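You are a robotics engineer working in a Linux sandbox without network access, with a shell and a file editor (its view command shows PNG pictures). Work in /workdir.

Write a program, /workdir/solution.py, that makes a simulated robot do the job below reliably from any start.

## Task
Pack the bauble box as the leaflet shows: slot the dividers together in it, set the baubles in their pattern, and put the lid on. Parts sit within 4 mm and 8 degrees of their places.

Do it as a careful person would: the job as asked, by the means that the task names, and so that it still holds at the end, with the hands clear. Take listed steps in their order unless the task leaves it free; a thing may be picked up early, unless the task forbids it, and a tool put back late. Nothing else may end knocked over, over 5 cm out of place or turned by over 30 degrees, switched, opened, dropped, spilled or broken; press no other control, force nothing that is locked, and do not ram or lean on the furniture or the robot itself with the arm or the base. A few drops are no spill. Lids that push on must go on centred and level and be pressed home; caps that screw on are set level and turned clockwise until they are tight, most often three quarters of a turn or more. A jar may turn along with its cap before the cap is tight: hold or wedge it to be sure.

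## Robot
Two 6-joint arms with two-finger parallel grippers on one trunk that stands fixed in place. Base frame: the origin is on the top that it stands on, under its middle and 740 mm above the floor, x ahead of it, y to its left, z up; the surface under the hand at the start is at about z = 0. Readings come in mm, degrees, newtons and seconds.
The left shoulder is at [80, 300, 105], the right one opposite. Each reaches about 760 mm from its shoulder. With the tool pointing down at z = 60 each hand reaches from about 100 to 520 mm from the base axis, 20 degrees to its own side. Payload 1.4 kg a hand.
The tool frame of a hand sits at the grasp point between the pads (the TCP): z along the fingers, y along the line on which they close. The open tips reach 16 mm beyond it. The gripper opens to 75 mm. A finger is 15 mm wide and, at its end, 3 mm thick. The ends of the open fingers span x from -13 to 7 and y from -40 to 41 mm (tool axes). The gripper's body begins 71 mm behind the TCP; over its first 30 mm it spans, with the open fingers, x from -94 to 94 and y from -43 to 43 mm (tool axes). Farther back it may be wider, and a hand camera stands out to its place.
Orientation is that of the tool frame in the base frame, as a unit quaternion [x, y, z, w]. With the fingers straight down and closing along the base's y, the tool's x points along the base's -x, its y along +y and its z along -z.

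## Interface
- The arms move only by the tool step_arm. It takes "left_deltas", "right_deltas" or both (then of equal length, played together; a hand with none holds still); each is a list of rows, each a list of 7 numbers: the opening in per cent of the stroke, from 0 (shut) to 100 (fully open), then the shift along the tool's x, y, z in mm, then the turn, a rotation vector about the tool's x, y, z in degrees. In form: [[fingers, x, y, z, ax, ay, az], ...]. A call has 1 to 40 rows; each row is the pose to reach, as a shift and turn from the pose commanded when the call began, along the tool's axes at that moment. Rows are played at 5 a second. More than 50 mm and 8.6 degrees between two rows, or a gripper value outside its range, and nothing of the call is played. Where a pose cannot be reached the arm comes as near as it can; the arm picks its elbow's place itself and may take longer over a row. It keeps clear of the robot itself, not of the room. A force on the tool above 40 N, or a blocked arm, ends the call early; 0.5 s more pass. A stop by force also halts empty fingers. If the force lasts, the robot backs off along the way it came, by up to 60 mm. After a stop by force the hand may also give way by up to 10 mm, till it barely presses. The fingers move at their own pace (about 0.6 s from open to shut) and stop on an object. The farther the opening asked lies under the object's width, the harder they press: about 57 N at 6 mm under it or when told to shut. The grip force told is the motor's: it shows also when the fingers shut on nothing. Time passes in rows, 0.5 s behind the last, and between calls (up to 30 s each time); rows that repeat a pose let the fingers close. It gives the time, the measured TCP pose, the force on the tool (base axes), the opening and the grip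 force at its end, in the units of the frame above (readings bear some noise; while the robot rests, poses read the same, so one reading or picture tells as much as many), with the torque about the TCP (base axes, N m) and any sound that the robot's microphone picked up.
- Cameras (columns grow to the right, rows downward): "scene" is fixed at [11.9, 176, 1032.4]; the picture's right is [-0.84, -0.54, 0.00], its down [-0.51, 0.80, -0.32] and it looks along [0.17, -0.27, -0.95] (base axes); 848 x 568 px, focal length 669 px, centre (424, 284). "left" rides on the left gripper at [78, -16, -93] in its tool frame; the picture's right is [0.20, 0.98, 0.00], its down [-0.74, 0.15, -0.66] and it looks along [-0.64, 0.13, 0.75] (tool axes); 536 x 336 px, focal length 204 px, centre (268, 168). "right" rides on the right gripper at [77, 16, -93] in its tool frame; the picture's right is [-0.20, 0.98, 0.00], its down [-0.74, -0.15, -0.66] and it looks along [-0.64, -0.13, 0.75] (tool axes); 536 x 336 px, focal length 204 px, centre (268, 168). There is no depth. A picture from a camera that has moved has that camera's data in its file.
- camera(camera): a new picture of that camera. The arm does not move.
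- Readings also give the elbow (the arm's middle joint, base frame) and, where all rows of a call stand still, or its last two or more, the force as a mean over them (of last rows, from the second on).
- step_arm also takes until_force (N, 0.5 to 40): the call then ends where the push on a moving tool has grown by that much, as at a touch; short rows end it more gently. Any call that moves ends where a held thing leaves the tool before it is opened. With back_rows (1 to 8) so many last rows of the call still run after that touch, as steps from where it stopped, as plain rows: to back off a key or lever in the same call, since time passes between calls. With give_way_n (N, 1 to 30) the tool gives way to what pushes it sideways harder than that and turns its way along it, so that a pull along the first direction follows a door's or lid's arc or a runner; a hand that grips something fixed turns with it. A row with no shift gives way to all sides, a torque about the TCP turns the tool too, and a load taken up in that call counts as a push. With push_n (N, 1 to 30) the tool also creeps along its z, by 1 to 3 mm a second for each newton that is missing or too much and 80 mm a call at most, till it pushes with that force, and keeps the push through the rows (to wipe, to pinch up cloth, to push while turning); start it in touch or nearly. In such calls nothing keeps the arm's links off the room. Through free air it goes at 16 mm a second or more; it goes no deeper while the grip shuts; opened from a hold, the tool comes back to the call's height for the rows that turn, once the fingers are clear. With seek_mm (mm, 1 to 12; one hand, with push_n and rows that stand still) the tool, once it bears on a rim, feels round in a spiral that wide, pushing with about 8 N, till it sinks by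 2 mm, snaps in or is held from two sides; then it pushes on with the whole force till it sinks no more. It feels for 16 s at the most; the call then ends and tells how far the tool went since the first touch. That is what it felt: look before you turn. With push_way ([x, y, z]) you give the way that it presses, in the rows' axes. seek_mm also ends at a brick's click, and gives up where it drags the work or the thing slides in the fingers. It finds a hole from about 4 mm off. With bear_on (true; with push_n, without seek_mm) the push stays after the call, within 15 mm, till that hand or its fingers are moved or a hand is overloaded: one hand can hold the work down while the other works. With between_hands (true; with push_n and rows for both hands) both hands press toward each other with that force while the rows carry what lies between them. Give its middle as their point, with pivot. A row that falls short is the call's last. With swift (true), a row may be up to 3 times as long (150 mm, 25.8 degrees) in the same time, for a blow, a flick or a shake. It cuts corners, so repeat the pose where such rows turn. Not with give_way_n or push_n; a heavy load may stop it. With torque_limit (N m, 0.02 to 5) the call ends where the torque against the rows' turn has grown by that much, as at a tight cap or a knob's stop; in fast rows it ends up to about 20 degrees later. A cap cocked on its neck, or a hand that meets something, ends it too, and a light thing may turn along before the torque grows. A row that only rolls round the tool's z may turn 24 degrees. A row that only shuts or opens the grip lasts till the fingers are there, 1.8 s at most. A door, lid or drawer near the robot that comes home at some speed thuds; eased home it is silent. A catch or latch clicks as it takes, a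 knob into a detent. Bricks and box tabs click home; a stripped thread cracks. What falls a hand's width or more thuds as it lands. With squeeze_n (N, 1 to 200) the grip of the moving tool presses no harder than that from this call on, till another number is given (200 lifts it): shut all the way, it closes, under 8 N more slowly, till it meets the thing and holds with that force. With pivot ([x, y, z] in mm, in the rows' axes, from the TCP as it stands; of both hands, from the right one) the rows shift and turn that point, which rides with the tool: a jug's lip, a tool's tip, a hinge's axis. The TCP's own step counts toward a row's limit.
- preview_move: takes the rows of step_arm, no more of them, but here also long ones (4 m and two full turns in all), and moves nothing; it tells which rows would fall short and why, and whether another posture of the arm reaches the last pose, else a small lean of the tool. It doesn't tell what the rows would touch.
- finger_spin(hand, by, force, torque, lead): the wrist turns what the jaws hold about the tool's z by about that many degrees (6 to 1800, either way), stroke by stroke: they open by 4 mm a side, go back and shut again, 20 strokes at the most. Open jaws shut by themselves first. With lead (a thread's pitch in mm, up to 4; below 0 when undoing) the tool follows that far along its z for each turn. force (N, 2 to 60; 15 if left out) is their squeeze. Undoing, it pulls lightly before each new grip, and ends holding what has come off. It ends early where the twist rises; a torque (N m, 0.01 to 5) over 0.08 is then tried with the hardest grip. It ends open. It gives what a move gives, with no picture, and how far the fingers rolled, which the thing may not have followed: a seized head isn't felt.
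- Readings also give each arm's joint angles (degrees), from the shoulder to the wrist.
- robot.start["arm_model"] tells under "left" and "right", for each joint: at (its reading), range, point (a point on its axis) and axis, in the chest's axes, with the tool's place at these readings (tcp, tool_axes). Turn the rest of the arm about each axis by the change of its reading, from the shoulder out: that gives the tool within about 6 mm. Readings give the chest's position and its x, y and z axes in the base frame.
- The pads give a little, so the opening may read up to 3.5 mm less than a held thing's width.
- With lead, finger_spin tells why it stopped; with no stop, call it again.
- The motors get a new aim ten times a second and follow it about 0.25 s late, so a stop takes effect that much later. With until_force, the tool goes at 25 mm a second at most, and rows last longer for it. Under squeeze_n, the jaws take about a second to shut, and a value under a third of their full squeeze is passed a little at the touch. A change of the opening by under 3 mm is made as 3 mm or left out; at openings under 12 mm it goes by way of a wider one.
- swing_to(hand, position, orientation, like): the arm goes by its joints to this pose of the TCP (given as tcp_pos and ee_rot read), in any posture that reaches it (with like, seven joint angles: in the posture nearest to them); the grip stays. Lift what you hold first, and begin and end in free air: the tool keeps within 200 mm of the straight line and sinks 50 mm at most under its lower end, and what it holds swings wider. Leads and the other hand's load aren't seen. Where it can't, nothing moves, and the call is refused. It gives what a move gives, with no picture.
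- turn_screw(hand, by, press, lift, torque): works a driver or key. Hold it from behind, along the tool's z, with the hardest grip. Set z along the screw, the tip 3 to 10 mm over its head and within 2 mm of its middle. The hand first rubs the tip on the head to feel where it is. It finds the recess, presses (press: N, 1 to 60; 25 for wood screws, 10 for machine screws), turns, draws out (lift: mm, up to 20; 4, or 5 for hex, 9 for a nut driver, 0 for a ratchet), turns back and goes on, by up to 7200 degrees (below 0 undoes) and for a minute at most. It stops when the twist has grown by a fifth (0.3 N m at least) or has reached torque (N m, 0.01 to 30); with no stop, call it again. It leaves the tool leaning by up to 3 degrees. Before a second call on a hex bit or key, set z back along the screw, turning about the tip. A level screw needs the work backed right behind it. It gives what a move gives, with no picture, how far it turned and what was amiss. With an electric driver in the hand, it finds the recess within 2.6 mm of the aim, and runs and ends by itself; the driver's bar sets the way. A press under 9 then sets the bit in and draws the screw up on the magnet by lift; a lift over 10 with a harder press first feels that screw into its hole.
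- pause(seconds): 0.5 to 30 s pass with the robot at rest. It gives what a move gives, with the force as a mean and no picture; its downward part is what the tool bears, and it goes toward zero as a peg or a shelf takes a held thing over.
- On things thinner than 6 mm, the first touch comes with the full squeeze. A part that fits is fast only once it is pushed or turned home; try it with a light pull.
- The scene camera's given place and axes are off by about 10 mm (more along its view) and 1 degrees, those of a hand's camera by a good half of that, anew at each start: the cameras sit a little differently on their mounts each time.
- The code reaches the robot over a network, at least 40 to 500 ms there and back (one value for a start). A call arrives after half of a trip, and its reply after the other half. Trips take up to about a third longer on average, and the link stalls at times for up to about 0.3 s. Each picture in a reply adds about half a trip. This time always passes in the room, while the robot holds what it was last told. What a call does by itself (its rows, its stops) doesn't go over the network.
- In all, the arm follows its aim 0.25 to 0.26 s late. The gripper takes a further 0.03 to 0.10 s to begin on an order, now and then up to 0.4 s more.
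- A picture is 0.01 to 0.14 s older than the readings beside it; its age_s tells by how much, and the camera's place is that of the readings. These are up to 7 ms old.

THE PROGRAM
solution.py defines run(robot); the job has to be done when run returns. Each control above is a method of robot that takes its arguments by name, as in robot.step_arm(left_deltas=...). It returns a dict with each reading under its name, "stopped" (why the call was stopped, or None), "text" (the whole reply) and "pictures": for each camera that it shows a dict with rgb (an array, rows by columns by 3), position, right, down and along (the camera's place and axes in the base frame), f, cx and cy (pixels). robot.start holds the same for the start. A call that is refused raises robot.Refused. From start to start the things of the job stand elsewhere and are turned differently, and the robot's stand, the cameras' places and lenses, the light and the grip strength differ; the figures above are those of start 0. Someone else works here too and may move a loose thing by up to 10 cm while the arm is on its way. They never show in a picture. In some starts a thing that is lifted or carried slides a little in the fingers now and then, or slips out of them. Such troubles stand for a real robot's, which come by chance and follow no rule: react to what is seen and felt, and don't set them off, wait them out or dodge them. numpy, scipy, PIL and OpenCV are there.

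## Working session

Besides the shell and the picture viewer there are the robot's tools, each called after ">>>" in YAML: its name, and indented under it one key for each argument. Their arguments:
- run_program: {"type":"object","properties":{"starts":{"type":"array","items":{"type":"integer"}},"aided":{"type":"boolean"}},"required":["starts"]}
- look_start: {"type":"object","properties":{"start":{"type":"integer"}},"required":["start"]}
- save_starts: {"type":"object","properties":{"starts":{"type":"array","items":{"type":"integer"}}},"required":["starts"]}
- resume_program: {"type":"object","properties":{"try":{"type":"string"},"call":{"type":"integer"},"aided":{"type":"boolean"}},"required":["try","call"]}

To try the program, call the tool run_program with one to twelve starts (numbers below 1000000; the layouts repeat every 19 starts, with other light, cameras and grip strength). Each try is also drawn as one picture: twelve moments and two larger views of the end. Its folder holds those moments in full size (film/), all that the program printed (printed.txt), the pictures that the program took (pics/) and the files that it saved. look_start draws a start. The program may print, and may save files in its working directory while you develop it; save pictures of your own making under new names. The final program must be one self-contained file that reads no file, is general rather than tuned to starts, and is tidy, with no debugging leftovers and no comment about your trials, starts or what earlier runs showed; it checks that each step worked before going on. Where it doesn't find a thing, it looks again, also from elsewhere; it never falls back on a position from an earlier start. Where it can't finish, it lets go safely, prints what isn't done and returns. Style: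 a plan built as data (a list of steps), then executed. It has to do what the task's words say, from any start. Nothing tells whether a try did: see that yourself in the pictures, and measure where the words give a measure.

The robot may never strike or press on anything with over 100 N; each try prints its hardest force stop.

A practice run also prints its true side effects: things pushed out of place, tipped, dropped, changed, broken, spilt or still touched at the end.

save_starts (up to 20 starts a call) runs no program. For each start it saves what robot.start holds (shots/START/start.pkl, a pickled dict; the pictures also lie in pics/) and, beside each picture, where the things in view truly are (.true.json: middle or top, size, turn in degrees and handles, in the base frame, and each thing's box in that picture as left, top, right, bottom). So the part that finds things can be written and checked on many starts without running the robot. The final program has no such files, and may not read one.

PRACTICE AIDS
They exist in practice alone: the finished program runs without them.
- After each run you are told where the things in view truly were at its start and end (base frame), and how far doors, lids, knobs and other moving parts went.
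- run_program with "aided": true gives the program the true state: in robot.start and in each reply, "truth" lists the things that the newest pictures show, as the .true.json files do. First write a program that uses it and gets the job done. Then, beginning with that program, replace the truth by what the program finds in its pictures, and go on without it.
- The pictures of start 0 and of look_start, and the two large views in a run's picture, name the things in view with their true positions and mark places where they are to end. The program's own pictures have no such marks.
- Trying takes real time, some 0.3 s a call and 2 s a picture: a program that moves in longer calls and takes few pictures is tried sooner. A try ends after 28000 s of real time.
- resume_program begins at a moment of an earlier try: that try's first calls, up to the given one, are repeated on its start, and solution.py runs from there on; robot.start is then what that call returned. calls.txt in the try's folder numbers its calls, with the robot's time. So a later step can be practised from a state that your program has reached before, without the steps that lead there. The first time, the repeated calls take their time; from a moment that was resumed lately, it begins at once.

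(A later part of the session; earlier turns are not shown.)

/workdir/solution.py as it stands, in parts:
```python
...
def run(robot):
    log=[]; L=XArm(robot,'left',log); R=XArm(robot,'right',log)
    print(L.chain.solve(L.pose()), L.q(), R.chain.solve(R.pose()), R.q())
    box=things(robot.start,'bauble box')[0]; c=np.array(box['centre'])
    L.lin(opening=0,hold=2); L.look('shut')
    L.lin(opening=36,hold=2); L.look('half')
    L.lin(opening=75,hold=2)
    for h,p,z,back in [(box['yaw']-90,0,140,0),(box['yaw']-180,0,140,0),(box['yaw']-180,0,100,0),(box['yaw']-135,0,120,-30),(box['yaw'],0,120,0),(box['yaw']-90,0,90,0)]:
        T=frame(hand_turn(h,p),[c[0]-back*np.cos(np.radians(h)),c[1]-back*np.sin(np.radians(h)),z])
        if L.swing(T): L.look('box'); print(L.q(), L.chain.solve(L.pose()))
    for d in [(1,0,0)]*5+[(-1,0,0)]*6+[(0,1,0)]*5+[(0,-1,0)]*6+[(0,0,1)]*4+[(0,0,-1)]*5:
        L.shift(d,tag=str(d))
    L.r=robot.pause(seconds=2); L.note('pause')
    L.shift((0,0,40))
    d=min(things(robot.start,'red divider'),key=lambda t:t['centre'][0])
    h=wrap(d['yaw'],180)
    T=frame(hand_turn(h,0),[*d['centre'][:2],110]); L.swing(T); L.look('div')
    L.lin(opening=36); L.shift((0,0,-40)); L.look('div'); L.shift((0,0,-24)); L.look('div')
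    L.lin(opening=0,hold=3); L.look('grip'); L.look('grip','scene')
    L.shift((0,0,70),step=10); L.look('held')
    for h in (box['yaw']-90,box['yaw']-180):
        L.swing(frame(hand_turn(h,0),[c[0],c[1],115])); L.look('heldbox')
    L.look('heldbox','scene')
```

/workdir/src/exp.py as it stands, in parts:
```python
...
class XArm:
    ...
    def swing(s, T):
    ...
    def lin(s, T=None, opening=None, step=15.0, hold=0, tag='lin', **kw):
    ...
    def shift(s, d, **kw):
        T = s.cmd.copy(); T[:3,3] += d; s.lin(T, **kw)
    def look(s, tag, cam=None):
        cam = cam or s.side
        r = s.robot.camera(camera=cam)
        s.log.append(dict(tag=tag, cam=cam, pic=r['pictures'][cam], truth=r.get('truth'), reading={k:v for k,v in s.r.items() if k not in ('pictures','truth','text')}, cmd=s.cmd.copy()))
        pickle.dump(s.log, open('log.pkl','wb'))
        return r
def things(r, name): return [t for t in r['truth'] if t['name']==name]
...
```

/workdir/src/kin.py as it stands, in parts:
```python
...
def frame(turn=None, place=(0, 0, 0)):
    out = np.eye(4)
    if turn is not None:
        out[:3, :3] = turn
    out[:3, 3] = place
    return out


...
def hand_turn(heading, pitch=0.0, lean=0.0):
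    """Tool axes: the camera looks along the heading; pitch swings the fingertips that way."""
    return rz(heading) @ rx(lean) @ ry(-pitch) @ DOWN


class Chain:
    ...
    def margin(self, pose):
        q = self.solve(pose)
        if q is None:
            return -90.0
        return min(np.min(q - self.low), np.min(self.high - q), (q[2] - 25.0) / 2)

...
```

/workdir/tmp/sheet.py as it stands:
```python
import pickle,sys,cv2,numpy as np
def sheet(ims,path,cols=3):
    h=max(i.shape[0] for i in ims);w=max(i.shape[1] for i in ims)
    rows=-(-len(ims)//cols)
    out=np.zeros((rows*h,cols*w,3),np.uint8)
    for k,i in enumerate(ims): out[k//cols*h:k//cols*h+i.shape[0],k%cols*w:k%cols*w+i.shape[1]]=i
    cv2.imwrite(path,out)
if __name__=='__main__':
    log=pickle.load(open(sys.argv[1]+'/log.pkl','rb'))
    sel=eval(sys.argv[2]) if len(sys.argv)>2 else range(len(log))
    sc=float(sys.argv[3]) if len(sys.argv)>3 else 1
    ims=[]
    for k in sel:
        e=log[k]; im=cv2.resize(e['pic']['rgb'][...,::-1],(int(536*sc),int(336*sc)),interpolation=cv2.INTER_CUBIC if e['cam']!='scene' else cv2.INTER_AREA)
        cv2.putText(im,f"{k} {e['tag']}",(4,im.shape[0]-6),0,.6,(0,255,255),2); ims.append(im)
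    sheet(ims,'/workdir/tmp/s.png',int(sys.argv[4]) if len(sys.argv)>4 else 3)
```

View /workdir/tmp/s.png

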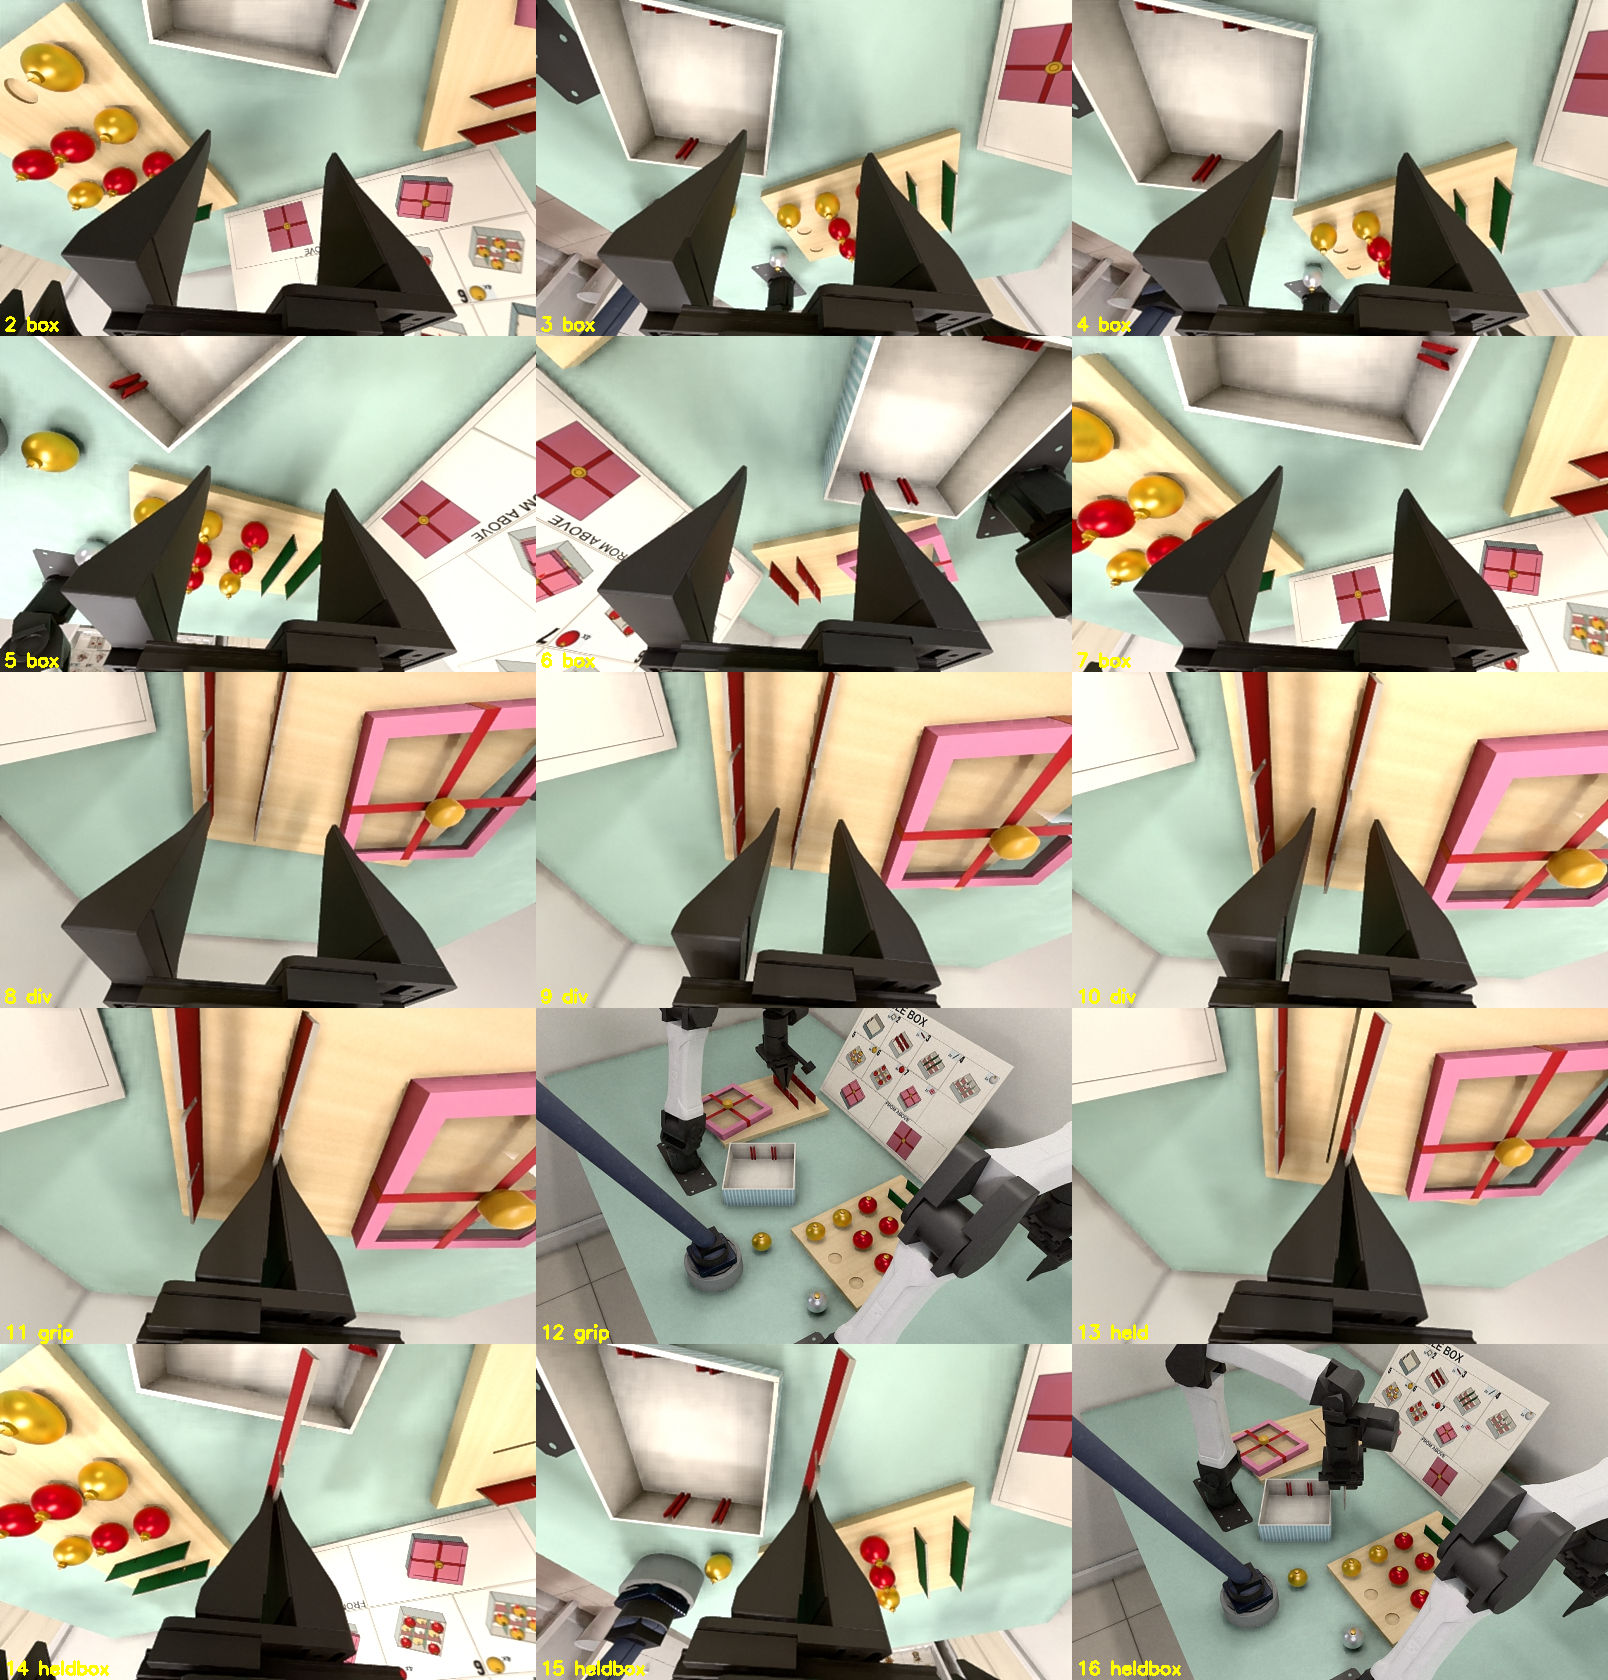

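```bash
cd /workdir
cat src/kin.py src/exp.py > solution.py; cat >> solution.py <<'E'
def run(robot):
    log=[]; L=XArm(robot,'left',log); R=XArm(robot,'right',log)
    box=things(robot.start,'bauble box')[0]; c=np.array(box['centre'])
    L.swing(frame(hand_turn(-30,10),[c[0],c[1],150])); r=L.look('box')
    box=things(r,'bauble box')[0]; c=np.array(box['centre'])
    L.lin(opening=0,hold=2); L.look('shut')
    def views(A, lst):
        n=0
        for h,p,l,z,back in lst:
            T=frame(hand_turn(h,p,l),[c[0]-back*np.cos(np.radians(h)),c[1]-back*np.sin(np.radians(h)),z])
            if A.chain.margin(T)<2: continue
            if A.swing(T): A.look('box')
    b=np.degrees(np.arctan2(c[1]-300,c[0]-60))
    views(L,[(b+h,0,0,120,25) for h in (-110,-90,-60,-30,0,30,60,90,110,60,0,-60)])
    views(L,[(b+h,p,l,120,15) for h in (-80,0,80) for p,l in ((15,0),(-10,0),(0,12),(0,-12))])
    views(L,[(box['yaw']+90*k,p,0,z,12) for k in range(4) for p,z in ((0,90),(-5,75))])
    L.swing(frame(hand_turn(30,20),[330,420,180]))
    R.lin(opening=0,hold=2); R.look('shut')
    R.lin(opening=36,hold=2); R.look('half')
    b=np.degrees(np.arctan2(c[1]+300,c[0]-60))
    views(R,[(b+h,0,0,110,25) for h in (-110,-90,-60,-30,0,30,60,90,110,60,0,-60)])
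    views(R,[(b+h,p,l,120,15) for h in (-80,0,80) for p,l in ((15,0),(-10,0),(0,12),(0,-12))])
    R.lin(opening=60)
    def rep(r): print('   TRUTH',[(t['name'],t['centre'],t['tilt']) for t in r['truth'] if t['name'].endswith('bauble')])
    bs=[t for t in robot.start['truth'] if t['name'].endswith('bauble') and t['centre'][2]>30]
    for k,(t,pit,dest) in enumerate(zip(bs,(10,25,5),([c[0]-30,c[1]-20,22],[330,-420,19],[400,-420,19]))):
        p=np.array(t['centre'])-[0,0,3]; h=np.degrees(np.arctan2(p[1]+300,p[0]-60))
        R.swing(frame(hand_turn(h),p+[0,0,70])); R.look('baub')
        R.shift((0,0,-40)); R.look('baub'); R.shift((0,0,-28)); R.look('baub')
        R.lin(opening=0,hold=4,squeeze_n=10); R.look('grip'); R.shift((0,0,75)); rep(R.look('held'))
        h=np.degrees(np.arctan2(dest[1]+300,dest[0]-60))
        R.swing(frame(hand_turn(h,pit),[dest[0],dest[1],100])); rep(R.look('over'))
        R.shift((0,0,dest[2]-100+10)); R.shift((0,0,-14),step=3); rep(R.look('down'))
        R.lin(opening=44,hold=2); rep(R.look('open')); R.shift((0,0,80)); R.lin(opening=60); robot.pause(seconds=3); rep(R.look('after'))
E
```

```text
(no output)
```

>>> run_program:
  starts: [11]
  aided: true

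```text
start 11: the program ran to its end; ended at 166 s after 165 calls; force stops 0; side effects: none; picture: runs/005_start11/film.png
truly, at the start (base frame, mm): bauble box middle [261.0, 35.0, 27.0], turned 75.0 degrees; red divider middle [402.0, 289.0, 26.0], turned -100.0 degrees; red divider middle [449.0, 280.0, 26.0], turned -100.0 degrees; green divider middle [412.0, -220.0, 26.0], turned -90.0 degrees; green divider middle [460.0, -220.0, 26.0], turned -90.0 degrees; silver bauble middle [142.0, -327.0, 21.0], turned -100.0 degrees; gold bauble middle [230.0, -156.0, 33.0], turned -90.0 degrees; gold bauble middle [156.0, -201.0, 21.0], turned -38.0 degrees; gold bauble middle [354.0, -284.0, 33.0], turned -90.0 degrees; gold bauble middle [292.0, -156.0, 33.0], turned -90.0 degrees; red bauble middle [292.0, -220.0, 33.0], turned -90.0 degrees; red bauble middle [449.0, -61.0, 17.0], turned -162.0 degrees; red bauble middle [292.0, -284.0, 33.0], turned -90.0 degrees; red bauble middle [394.0, -387.0, 17.0], turned -127.0 degrees; window lid middle [288.0, 366.0, 37.0], turned 113.0 degrees; parts board middle [331.0, 301.0, 8.0], turned -100.0 degrees
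truly, at the end (base frame, mm): bauble box middle [179.0, 7.0, 27.0], turned 72.0 degrees; red divider middle [402.0, 289.0, 26.0], turned -100.0 degrees; red divider middle [449.0, 280.0, 26.0], turned -100.0 degrees; green divider middle [412.0, -220.0, 26.0], turned -90.0 degrees; green divider middle [460.0, -220.0, 26.0], turned -90.0 degrees; silver bauble middle [142.0, -327.0, 21.0], turned -100.0 degrees; gold bauble middle [209.0, 25.0, 23.0], turned -23.0 degrees; gold bauble middle [156.0, -201.0, 21.0], turned -38.0 degrees; gold bauble middle [298.0, -401.0, 17.0], turned -125.0 degrees; gold bauble middle [450.0, -400.0, 17.0], turned 36.0 degrees; red bauble middle [292.0, -220.0, 33.0], turned -90.0 degrees; red bauble middle [449.0, -61.0, 17.0], turned -162.0 degrees; red bauble middle [292.0, -284.0, 33.0], turned -90.0 degrees; red bauble middle [262.0, -345.0, 17.0], turned 34.0 degrees; window lid middle [288.0, 366.0, 37.0], turned 113.0 degrees; parts board middle [331.0, 301.0, 8.0], turned -100.0 degrees
, 119), ('gold bauble', [296.0, -163.0, 101.0], 1), ('red bauble', [292.0, -220.0, 33.0], 0), ('red bauble', [449.0, -61.0, 17.0], 119), ('red bauble', [292.0, -284.0, 33.0], 0), ('red bauble', [394.0, -387.0, 17.0], 119)]
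swing t 152.0 pos [ 399.  -421.8  102. ] err [-1.  -1.8  2. ] rot [-0.7 -0.6  0.8] F [-5.4, 0.9, -3.0] o 36.2 13.4 
   TRUTH [('silver bauble', [142.0, -327.0, 21.0], 0), ('gold bauble', [209.0, 25.0, 23.0], 61), ('gold bauble', [156.0, -201.0, 21.0], 0), ('gold bauble', [298.0, -401.0, 17.0], 119), ('gold bauble', [403.0, -418.0, 100.0], 5), ('red bauble', [292.0, -220.0, 33.0], 0), ('red bauble', [449.0, -61.0, 17.0], 119), ('red bauble', [292.0, -284.0, 33.0], 0), ('red bauble', [394.0, -387.0, 17.0], 119)]
lin t 154.2 pos [ 400.6 -423.    36.3] err [ 0.6 -3.   7.3] rot [-0.7 -0.8  0.4] F [-0.4, -0.1, 3.1] o 36.2 13.5 
lin t 156.0 pos [ 400.7 -422.8   22.3] err [ 0.7 -2.8  7.3] rot [-0.7 -0.6  0.4] F [2.4, -1.5, 4.9] o 36.2 13.5 
   TRUTH [('silver bauble', [142.0, -327.0, 21.0], 0), ('gold bauble', [209.0, 25.0, 23.0], 61), ('gold bauble', [156.0, -201.0, 21.0], 0), ('gold bauble', [298.0, -401.0, 17.0], 119), ('gold bauble', [404.0, -417.0, 21.0], 5), ('red bauble', [292.0, -220.0, 33.0], 0), ('red bauble', [449.0, -61.0, 17.0], 119), ('red bauble', [292.0, -284.0, 33.0], 0), ('red bauble', [259.0, -343.0, 18.0], 114)]
lin t 157.9 pos [ 400.3 -422.5   21.2] err [ 0.3 -2.5  6.2] rot [-0.4 -0.4  0.2] F [-0.8, -0.8, 1.8] o 44.2 0.1 
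   TRUTH [('silver bauble', [142.0, -327.0, 21.0], 0), ('gold bauble', [209.0, 25.0, 23.0], 61), ('gold bauble', [156.0, -201.0, 21.0], 0), ('gold bauble', [298.0, -401.0, 17.0], 119), ('gold bauble', [428.0, -420.0, 20.0], 60), ('red bauble', [292.0, -220.0, 33.0], 0), ('red bauble', [449.0, -61.0, 17.0], 119), ('red bauble', [292.0, -284.0, 33.0], 0), ('red bauble', [262.0, -345.0, 17.0], 119)]
lin t 160.3 pos [ 398.4 -420.9   88. ] err [-1.6 -0.9 -7. ] rot [0.1 1.  0.2] F [-0.9, -0.6, -2.6] o 44.2 0.1 
lin t 161.4 pos [ 398.2 -420.8   89.8] err [-1.8 -0.8 -5.2] rot [0.2 1.1 0.2] F [-1.2, 0.7, -2.5] o 60.2 0.1 
   TRUTH [('silver bauble', [142.0, -327.0, 21.0], 0), ('gold bauble', [209.0, 25.0, 23.0], 61), ('gold bauble', [156.0, -201.0, 21.0], 0), ('gold bauble', [298.0, -401.0, 17.0], 119), ('gold bauble', [450.0, -400.0, 17.0], 119), ('red bauble', [292.0, -220.0, 33.0], 0), ('red bauble', [449.0, -61.0, 17.0], 119), ('red bauble', [292.0, -284.0, 33.0], 0), ('red bauble', [262.0, -345.0, 17.0], 119)]
```

```bash
cd /workdir; grep -n -A100 "o 60" runs/005_start11/printed.txt | sed -e "s/('silver bauble', \[142.0, -327.0, 21.0\], 0), //; s/ bauble//g; s/\.0//g; s/('gold', \[156, -201, 21\], 0), //; s/('red', \[292, -220, 33\], 0), //; s/('red', \[449, -61, 17\], 119), //; s/('red', \[292, -284, 33\], 0), //" | head -44 | cut -c1-200; python3 - <<'E'
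import pickle
print([(k,e['tag'],e['cam'][0]) for k,e in enumerate(pickle.load(open('/workdir/runs/005_start11/log.pkl','rb')))])
E
python3 tmp/sheet.py runs/005_start11 "[1,4,7,26,27,28]+list(range(-27,-18))"
```

```text
52:lin t 85.1 pos [272.5  27.  119.3] err [ 0.2  1.8 -0.7] rot [-0.6 -0.  -0.3] F [0.7, 3.9, 1.9] o 60 0 
53:swing t 86.6 pos [ 233.1 -154.5   99.8] err [ 3.1  1.5 -0.2] rot [-0.3 -0.6  0.7] F [2.4, 3.2, 1.5] o 60 0.1 
54:lin t 88.3 pos [ 231.8 -156.    64.1] err [1.8 0.  4.1] rot [-0.1 -0.8  0.5] F [-1.1, 0.3, 0.3] o 60 0 
55:lin t 89.9 pos [ 232.1 -155.2   37.4] err [2.1 0.8 5.4] rot [ 0.  -0.7  0.5] F [-0.5, 0.4, 0.5] o 60 0.1 
56-lin t 93.7 pos [ 231.1 -155.1   35.7] err [1.1 0.9 3.7] rot [ 0.1 -0.2  0.3] F [-0.7, 0.3, 1.7] o 36.6 9.2 
57-lin t 95.9 pos [ 228.3 -158.3  102.1] err [-1.7 -2.3 -4.9] rot [-0.7  0.7  0.2] F [-2.6, -0.9, -2.6] o 36.6 9.6 
58-   TRUTH [('gold', [234, -166, 103], 1), ('gold', [354, -284, 33], 0), ('gold', [292, -156, 33], 0), ('red', [394, -387, 17], 119)]
59-swing t 97.5 pos [232.4  13.6 101.6] err [ 1.4 -1.4  1.6] rot [ 0.2 -0.5  0.1] F [-2, -5.9, -2.4] o 36.6 9.5 
60-   TRUTH [('gold', [240, 1, 100], 12), ('gold', [354, -284, 33], 0), ('gold', [292, -156, 33], 0), ('red', [394, -387, 17], 119)]
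61-lin t 100.3 pos [230.7  13.9  38.4] err [-0.3 -1.1  6.4] rot [ 0.5 -0.4  0.2] F [-1, 1, 0.6] o 31.8 10.1 stopped in row 5 (right hand): the held thing left the tool; the commanded pose is now the m
62-lin t 102.1 pos [230.5  14.9  36.4] err [-0.5 -0.1 18.4] rot [ 0.6 -0.5  0.2] F [1, 4, 7.5] o 31.8 10 
63-   TRUTH [('gold', [239, 4, 72], 6), ('gold', [354, -284, 33], 0), ('gold', [292, -156, 33], 0), ('red', [394, -387, 17], 119)]
64-lin t 104 pos [229.6  13.4  28.2] err [-1.4 -1.6 10.2] rot [ 0.6 -0.3  0.1] F [-0.7, -1.4, 1.1] o 43.8 0.1 
65-   TRUTH [('gold', [231, 4, 64], 31), ('gold', [354, -284, 33], 0), ('gold', [292, -156, 33], 0), ('red', [394, -387, 17], 119)]
66-lin t 106.4 pos [229.4  12.9  96. ] err [-1.6 -2.1 -2. ] rot [-0.3  0.2  0.3] F [-0.2, -1, -2.7] o 43.8 0.1 
67-lin t 107.5 pos [229.7  12.7  96.7] err [-1.3 -2.3 -1.3] rot [-0.2  0.1  0.3] F [0.5, 1.2, -0.8] o 59.8 0.1 
68-   TRUTH [('gold', [209, 25, 23], 61), ('gold', [354, -284, 33], 0), ('gold', [292, -156, 33], 0), ('red', [394, -387, 17], 119)]
69-swing t 113.4 pos [ 359.  -285.2   97.6] err [ 5.  -1.2 -2.4] rot [-0.3 -0.6  1. ] F [1.9, 0.9, -0.2] o 59.8 0 
70-lin t 115.3 pos [ 354.8 -285.3   64.6] err [ 0.8 -1.3  4.6] rot [-0.2 -0.6  0.6] F [1.1, 0, 2] o 59.8 0 
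71-lin t 116.9 pos [ 354.9 -284.6   36.3] err [ 0.9 -0.6  4.3] rot [-0.3 -0.6  0.3] F [-0.1, -0.5, 2.1] o 59.8 0.1 
72-lin t 120.9 pos [ 354.  -284.    33.9] err [0.  0.  1.9] rot [-0.2 -0.2  0.3] F [-0.6, -0.3, 2.2] o 35.8 13.9 
73-lin t 123 pos [ 352.2 -284.9  100.5] err [-1.8 -0.9 -6.5] rot [-0.1  1.   0.1] F [3.1, 0.3, -1.5] o 35.8 14.1 
74-   TRUTH [('gold', [209, 25, 23], 61), ('gold', [353, -284, 99], 1), ('gold', [292, -156, 33], 0), ('red', [394, -387, 17], 119)]
75-swing t 124.8 pos [ 330.8 -419.    98.8] err [ 0.8  1.  -1.2] rot [0.1 0.7 0.9] F [3.9, -0.3, 2] o 35.8 14.3 
76-   TRUTH [('gold', [209, 25, 23], 61), ('gold', [332, -410, 90], 24), ('gold', [292, -156, 33], 0), ('red', [394, -387, 17], 119)]
77-lin t 127 pos [ 332.4 -420.4   32.7] err [ 2.4 -0.4  3.7] rot [-0.3 -0.3  0.4] F [-0.1, 0.8, 1.6] o 35.8 14.4 
78-lin t 129 pos [ 332.4 -420.4   28.6] err [ 2.4 -0.4 13.6] rot [-0.4 -0.7  0.4] F [-0.3, 1, 12.4] o 35.8 21.2 
79-   TRUTH [('gold', [209, 25, 23], 61), ('gold', [336, -412, 21], 17), ('gold', [292, -156, 33], 0), ('red', [394, -387, 17], 119)]
80-lin t 131.4 pos [ 335.2 -421.4   29.3] err [ 5.2 -1.4 14.3] rot [-0.7 -1.4  0.5] F [0.3, -0.8, 0.5] o 43.8 0 
81-   TRUTH [('gold', [209, 25, 23], 61), ('gold', [319, -395, 20], 80), ('gold', [292, -156, 33], 0), ('red', [394, -387, 17], 119)]
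82-lin t 133.8 pos [ 329.8 -418.5   88.6] err [-0.2  1.5 -6.4] rot [0.4 1.  0.2] F [-0.6, 0.1, -2.5] o 43.8 0.1 
83-lin t 134.9 pos [ 330.  -418.7   89.9] err [ 0.   1.3 -5.1] rot [0.3 0.5 0.3] F [1, -0.1, -1.7] o 59.8 0 
84-   TRUTH [('gold', [209, 25, 23], 61), ('gold', [298, -401, 17], 119), ('gold', [292, -156, 33], 0), ('red', [394, -387, 17], 119)]
85-swing t 140.7 pos [ 291.1 -155.7  100.1] err [-0.9  0.3  0.1] rot [ 0.5 -0.6 -1. ] F [-4.1, -2, -2.8] o 59.8 0 
86-lin t 142.5 pos [ 293.6 -154.8   64.8] err [1.6 1.2 4.8] rot [ 0.5 -0.3 -0.3] F [-0.3, 1.2, 1.9] o 59.8 0 
87-lin t 144 pos [ 293.4 -154.9   36.4] err [1.4 1.1 4.4] rot [ 0.5 -0.3 -0.3] F [0.8, 0.3, 1.2] o 59.8 0 
88-lin t 147.8 pos [ 293.2 -155.2   35.1] err [1.2 0.8 3.1] rot [ 0.2 -0.3 -0.1] F [-0.2, -0.4, 1.2] o 36.2 13.6 
89-lin t 150 pos [ 290.8 -156.4  101.5] err [-1.2 -0.4 -5.5] rot [-0.3  0.7 -0.1] F [-0.9, -2.1, -3.6] o 36.2 13 
90-   TRUTH [('gold', [209, 25, 23], 61), ('gold', [298, -401, 17], 119), ('gold', [296, -163, 101], 1), ('red', [394, -387, 17], 119)]
91-swing t 152 pos [ 399.  -421.8  102. ] err [-1.  -1.8  2. ] rot [-0.7 -0.6  0.8] F [-5.4, 0.9, -3] o 36.2 13.4 
92-   TRUTH [('gold', [209, 25, 23], 61), ('gold', [298, -401, 17], 119), ('gold', [403, -418, 100], 5), ('red', [394, -387, 17], 119)]
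93-lin t 154.2 pos [ 400.6 -423.    36.3] err [ 0.6 -3.   7.3] rot [-0.7 -0.8  0.4] F [-0.4, -0.1, 3.1] o 36.2 13.5 
94-lin t 156 pos [ 400.7 -422.8   22.3] err [ 0.7 -2.8  7.3] rot [-0.7 -0.6  0.4] F [2.4, -1.5, 4.9] o 36.2 13.5 
95-   TRUTH [('gold', [209, 25, 23], 61), ('gold', [298, -401, 17], 119), ('gold', [404, -417, 21], 5), ('red', [259, -343, 18], 114)]
[(0, 'box', 'l'), (1, 'shut', 'l'), (2, 'box', 'l'), (3, 'box', 'l'), (4, 'box', 'l'), (5, 'box', 'l'), (6, 'box', 'l'), (7, 'box', 'l'), (8, 'box', 'l'), (9, 'box', 'l'), (10, 'box', 'l'), (11, 'box', 'l'), (12, 'box', 'l'), (13, 'box', 'l'), (14, 'box', 'l'), (15, 'box', 'l'), (16, 'box', 'l'), (17, 'box', 'l'), (18, 'box', 'l'), (19, 'box', 'l'), (20, 'box', 'l'), (21, 'box', 'l'), (22, 'box', 'l'), (23, 'box', 'l'), (24, 'box', 'l'), (25, 'box', 'l'), (26, 'box', 'l'), (27, 'shut', 'r'), (28, 'half', 'r'), (29, 'box', 'r'), (30, 'box', 'r'), (31, 'box', 'r'), (32, 'box', 'r'), (33, 'box', 'r'), (34, 'box', 'r'), (35, 'box', 'r'), (36, 'box', 'r'), (37, 'box', 'r'), (38, 'box', 'r'), (39, 'box', 'r'), (40, 'box', 'r'), (41, 'box', 'r'), (42, 'box', 'r'), (43, 'box', 'r'), (44, 'box', 'r'), (45, 'box', 'r'), (46, 'box', 'r'), (47, 'box', 'r'), (48, 'box', 'r'), (49, 'box', 'r'), (50, 'baub', 'r'), (51, 'baub', 'r'), (52, 'baub', 'r'), (53, 'grip', 'r'), (54, 'held', 'r'), (55, 'over', 'r'), (56, 'down', 'r'), (57, 'open', 'r'), (58, 'after', 'r'), (59, 'baub', 'r'), (60, 'baub', 'r'), (61, 'baub', 'r'), (62, 'grip', 'r'), (63, 'held', 'r'), (64, 'over', 'r'), (65, 'down', 'r'), (66, 'open', 'r'), (67, 'after', 'r'), (68, 'baub', 'r'), (69, 'baub', 'r'), (70, 'baub', 'r'), (71, 'grip', 'r'), (72, 'held', 'r'), (73, 'over', 'r'), (74, 'down', 'r'), (75, 'open', 'r'), (76, 'after', 'r')]
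```

View /workdir/tmp/s.png

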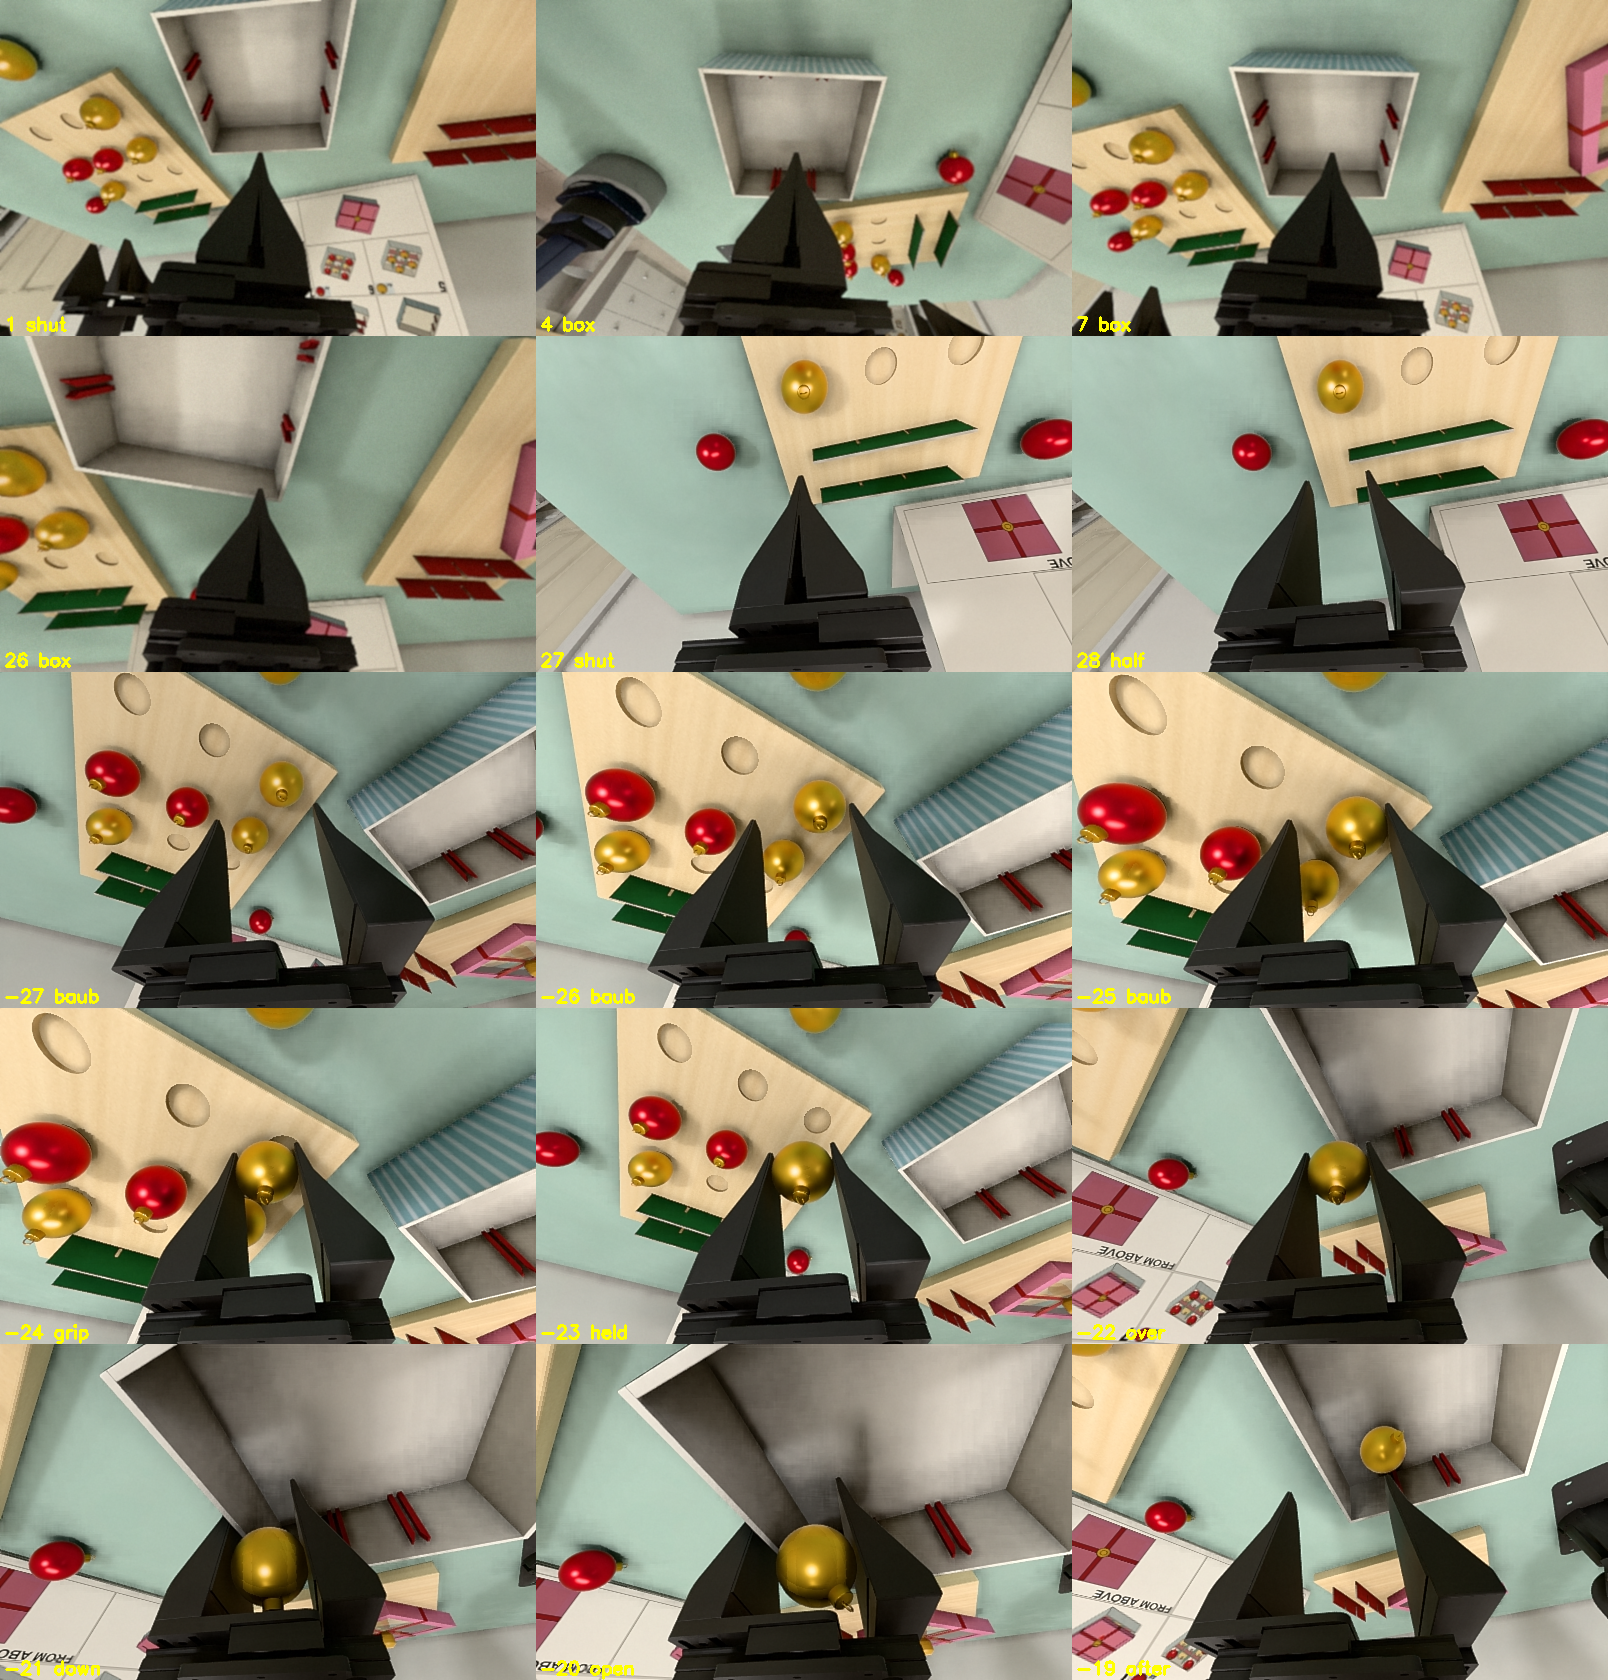

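```bash
cd /workdir
python3 - <<'E'
import pickle,cv2,numpy as np,sys
sys.path.insert(0,'tmp')
from sheet import sheet
a=pickle.load(open('runs/004_start16/log.pkl','rb'));b=pickle.load(open('runs/005_start11/log.pkl','rb'))
def crop(e,x,y,s=8,w=100,h=75): return cv2.resize(e['pic']['rgb'][y:y+h,x:x+w,::-1],None,fx=s,fy=s,interpolation=cv2.INTER_CUBIC)
sheet([crop(b[56],320,135),crop(b[26],40,10),crop(a[14],250,0),crop(a[14],235,90),crop(b[27],280,70),crop(b[53],215,130)],'tmp/s.png',2)
E
```

```text
(no output)
```

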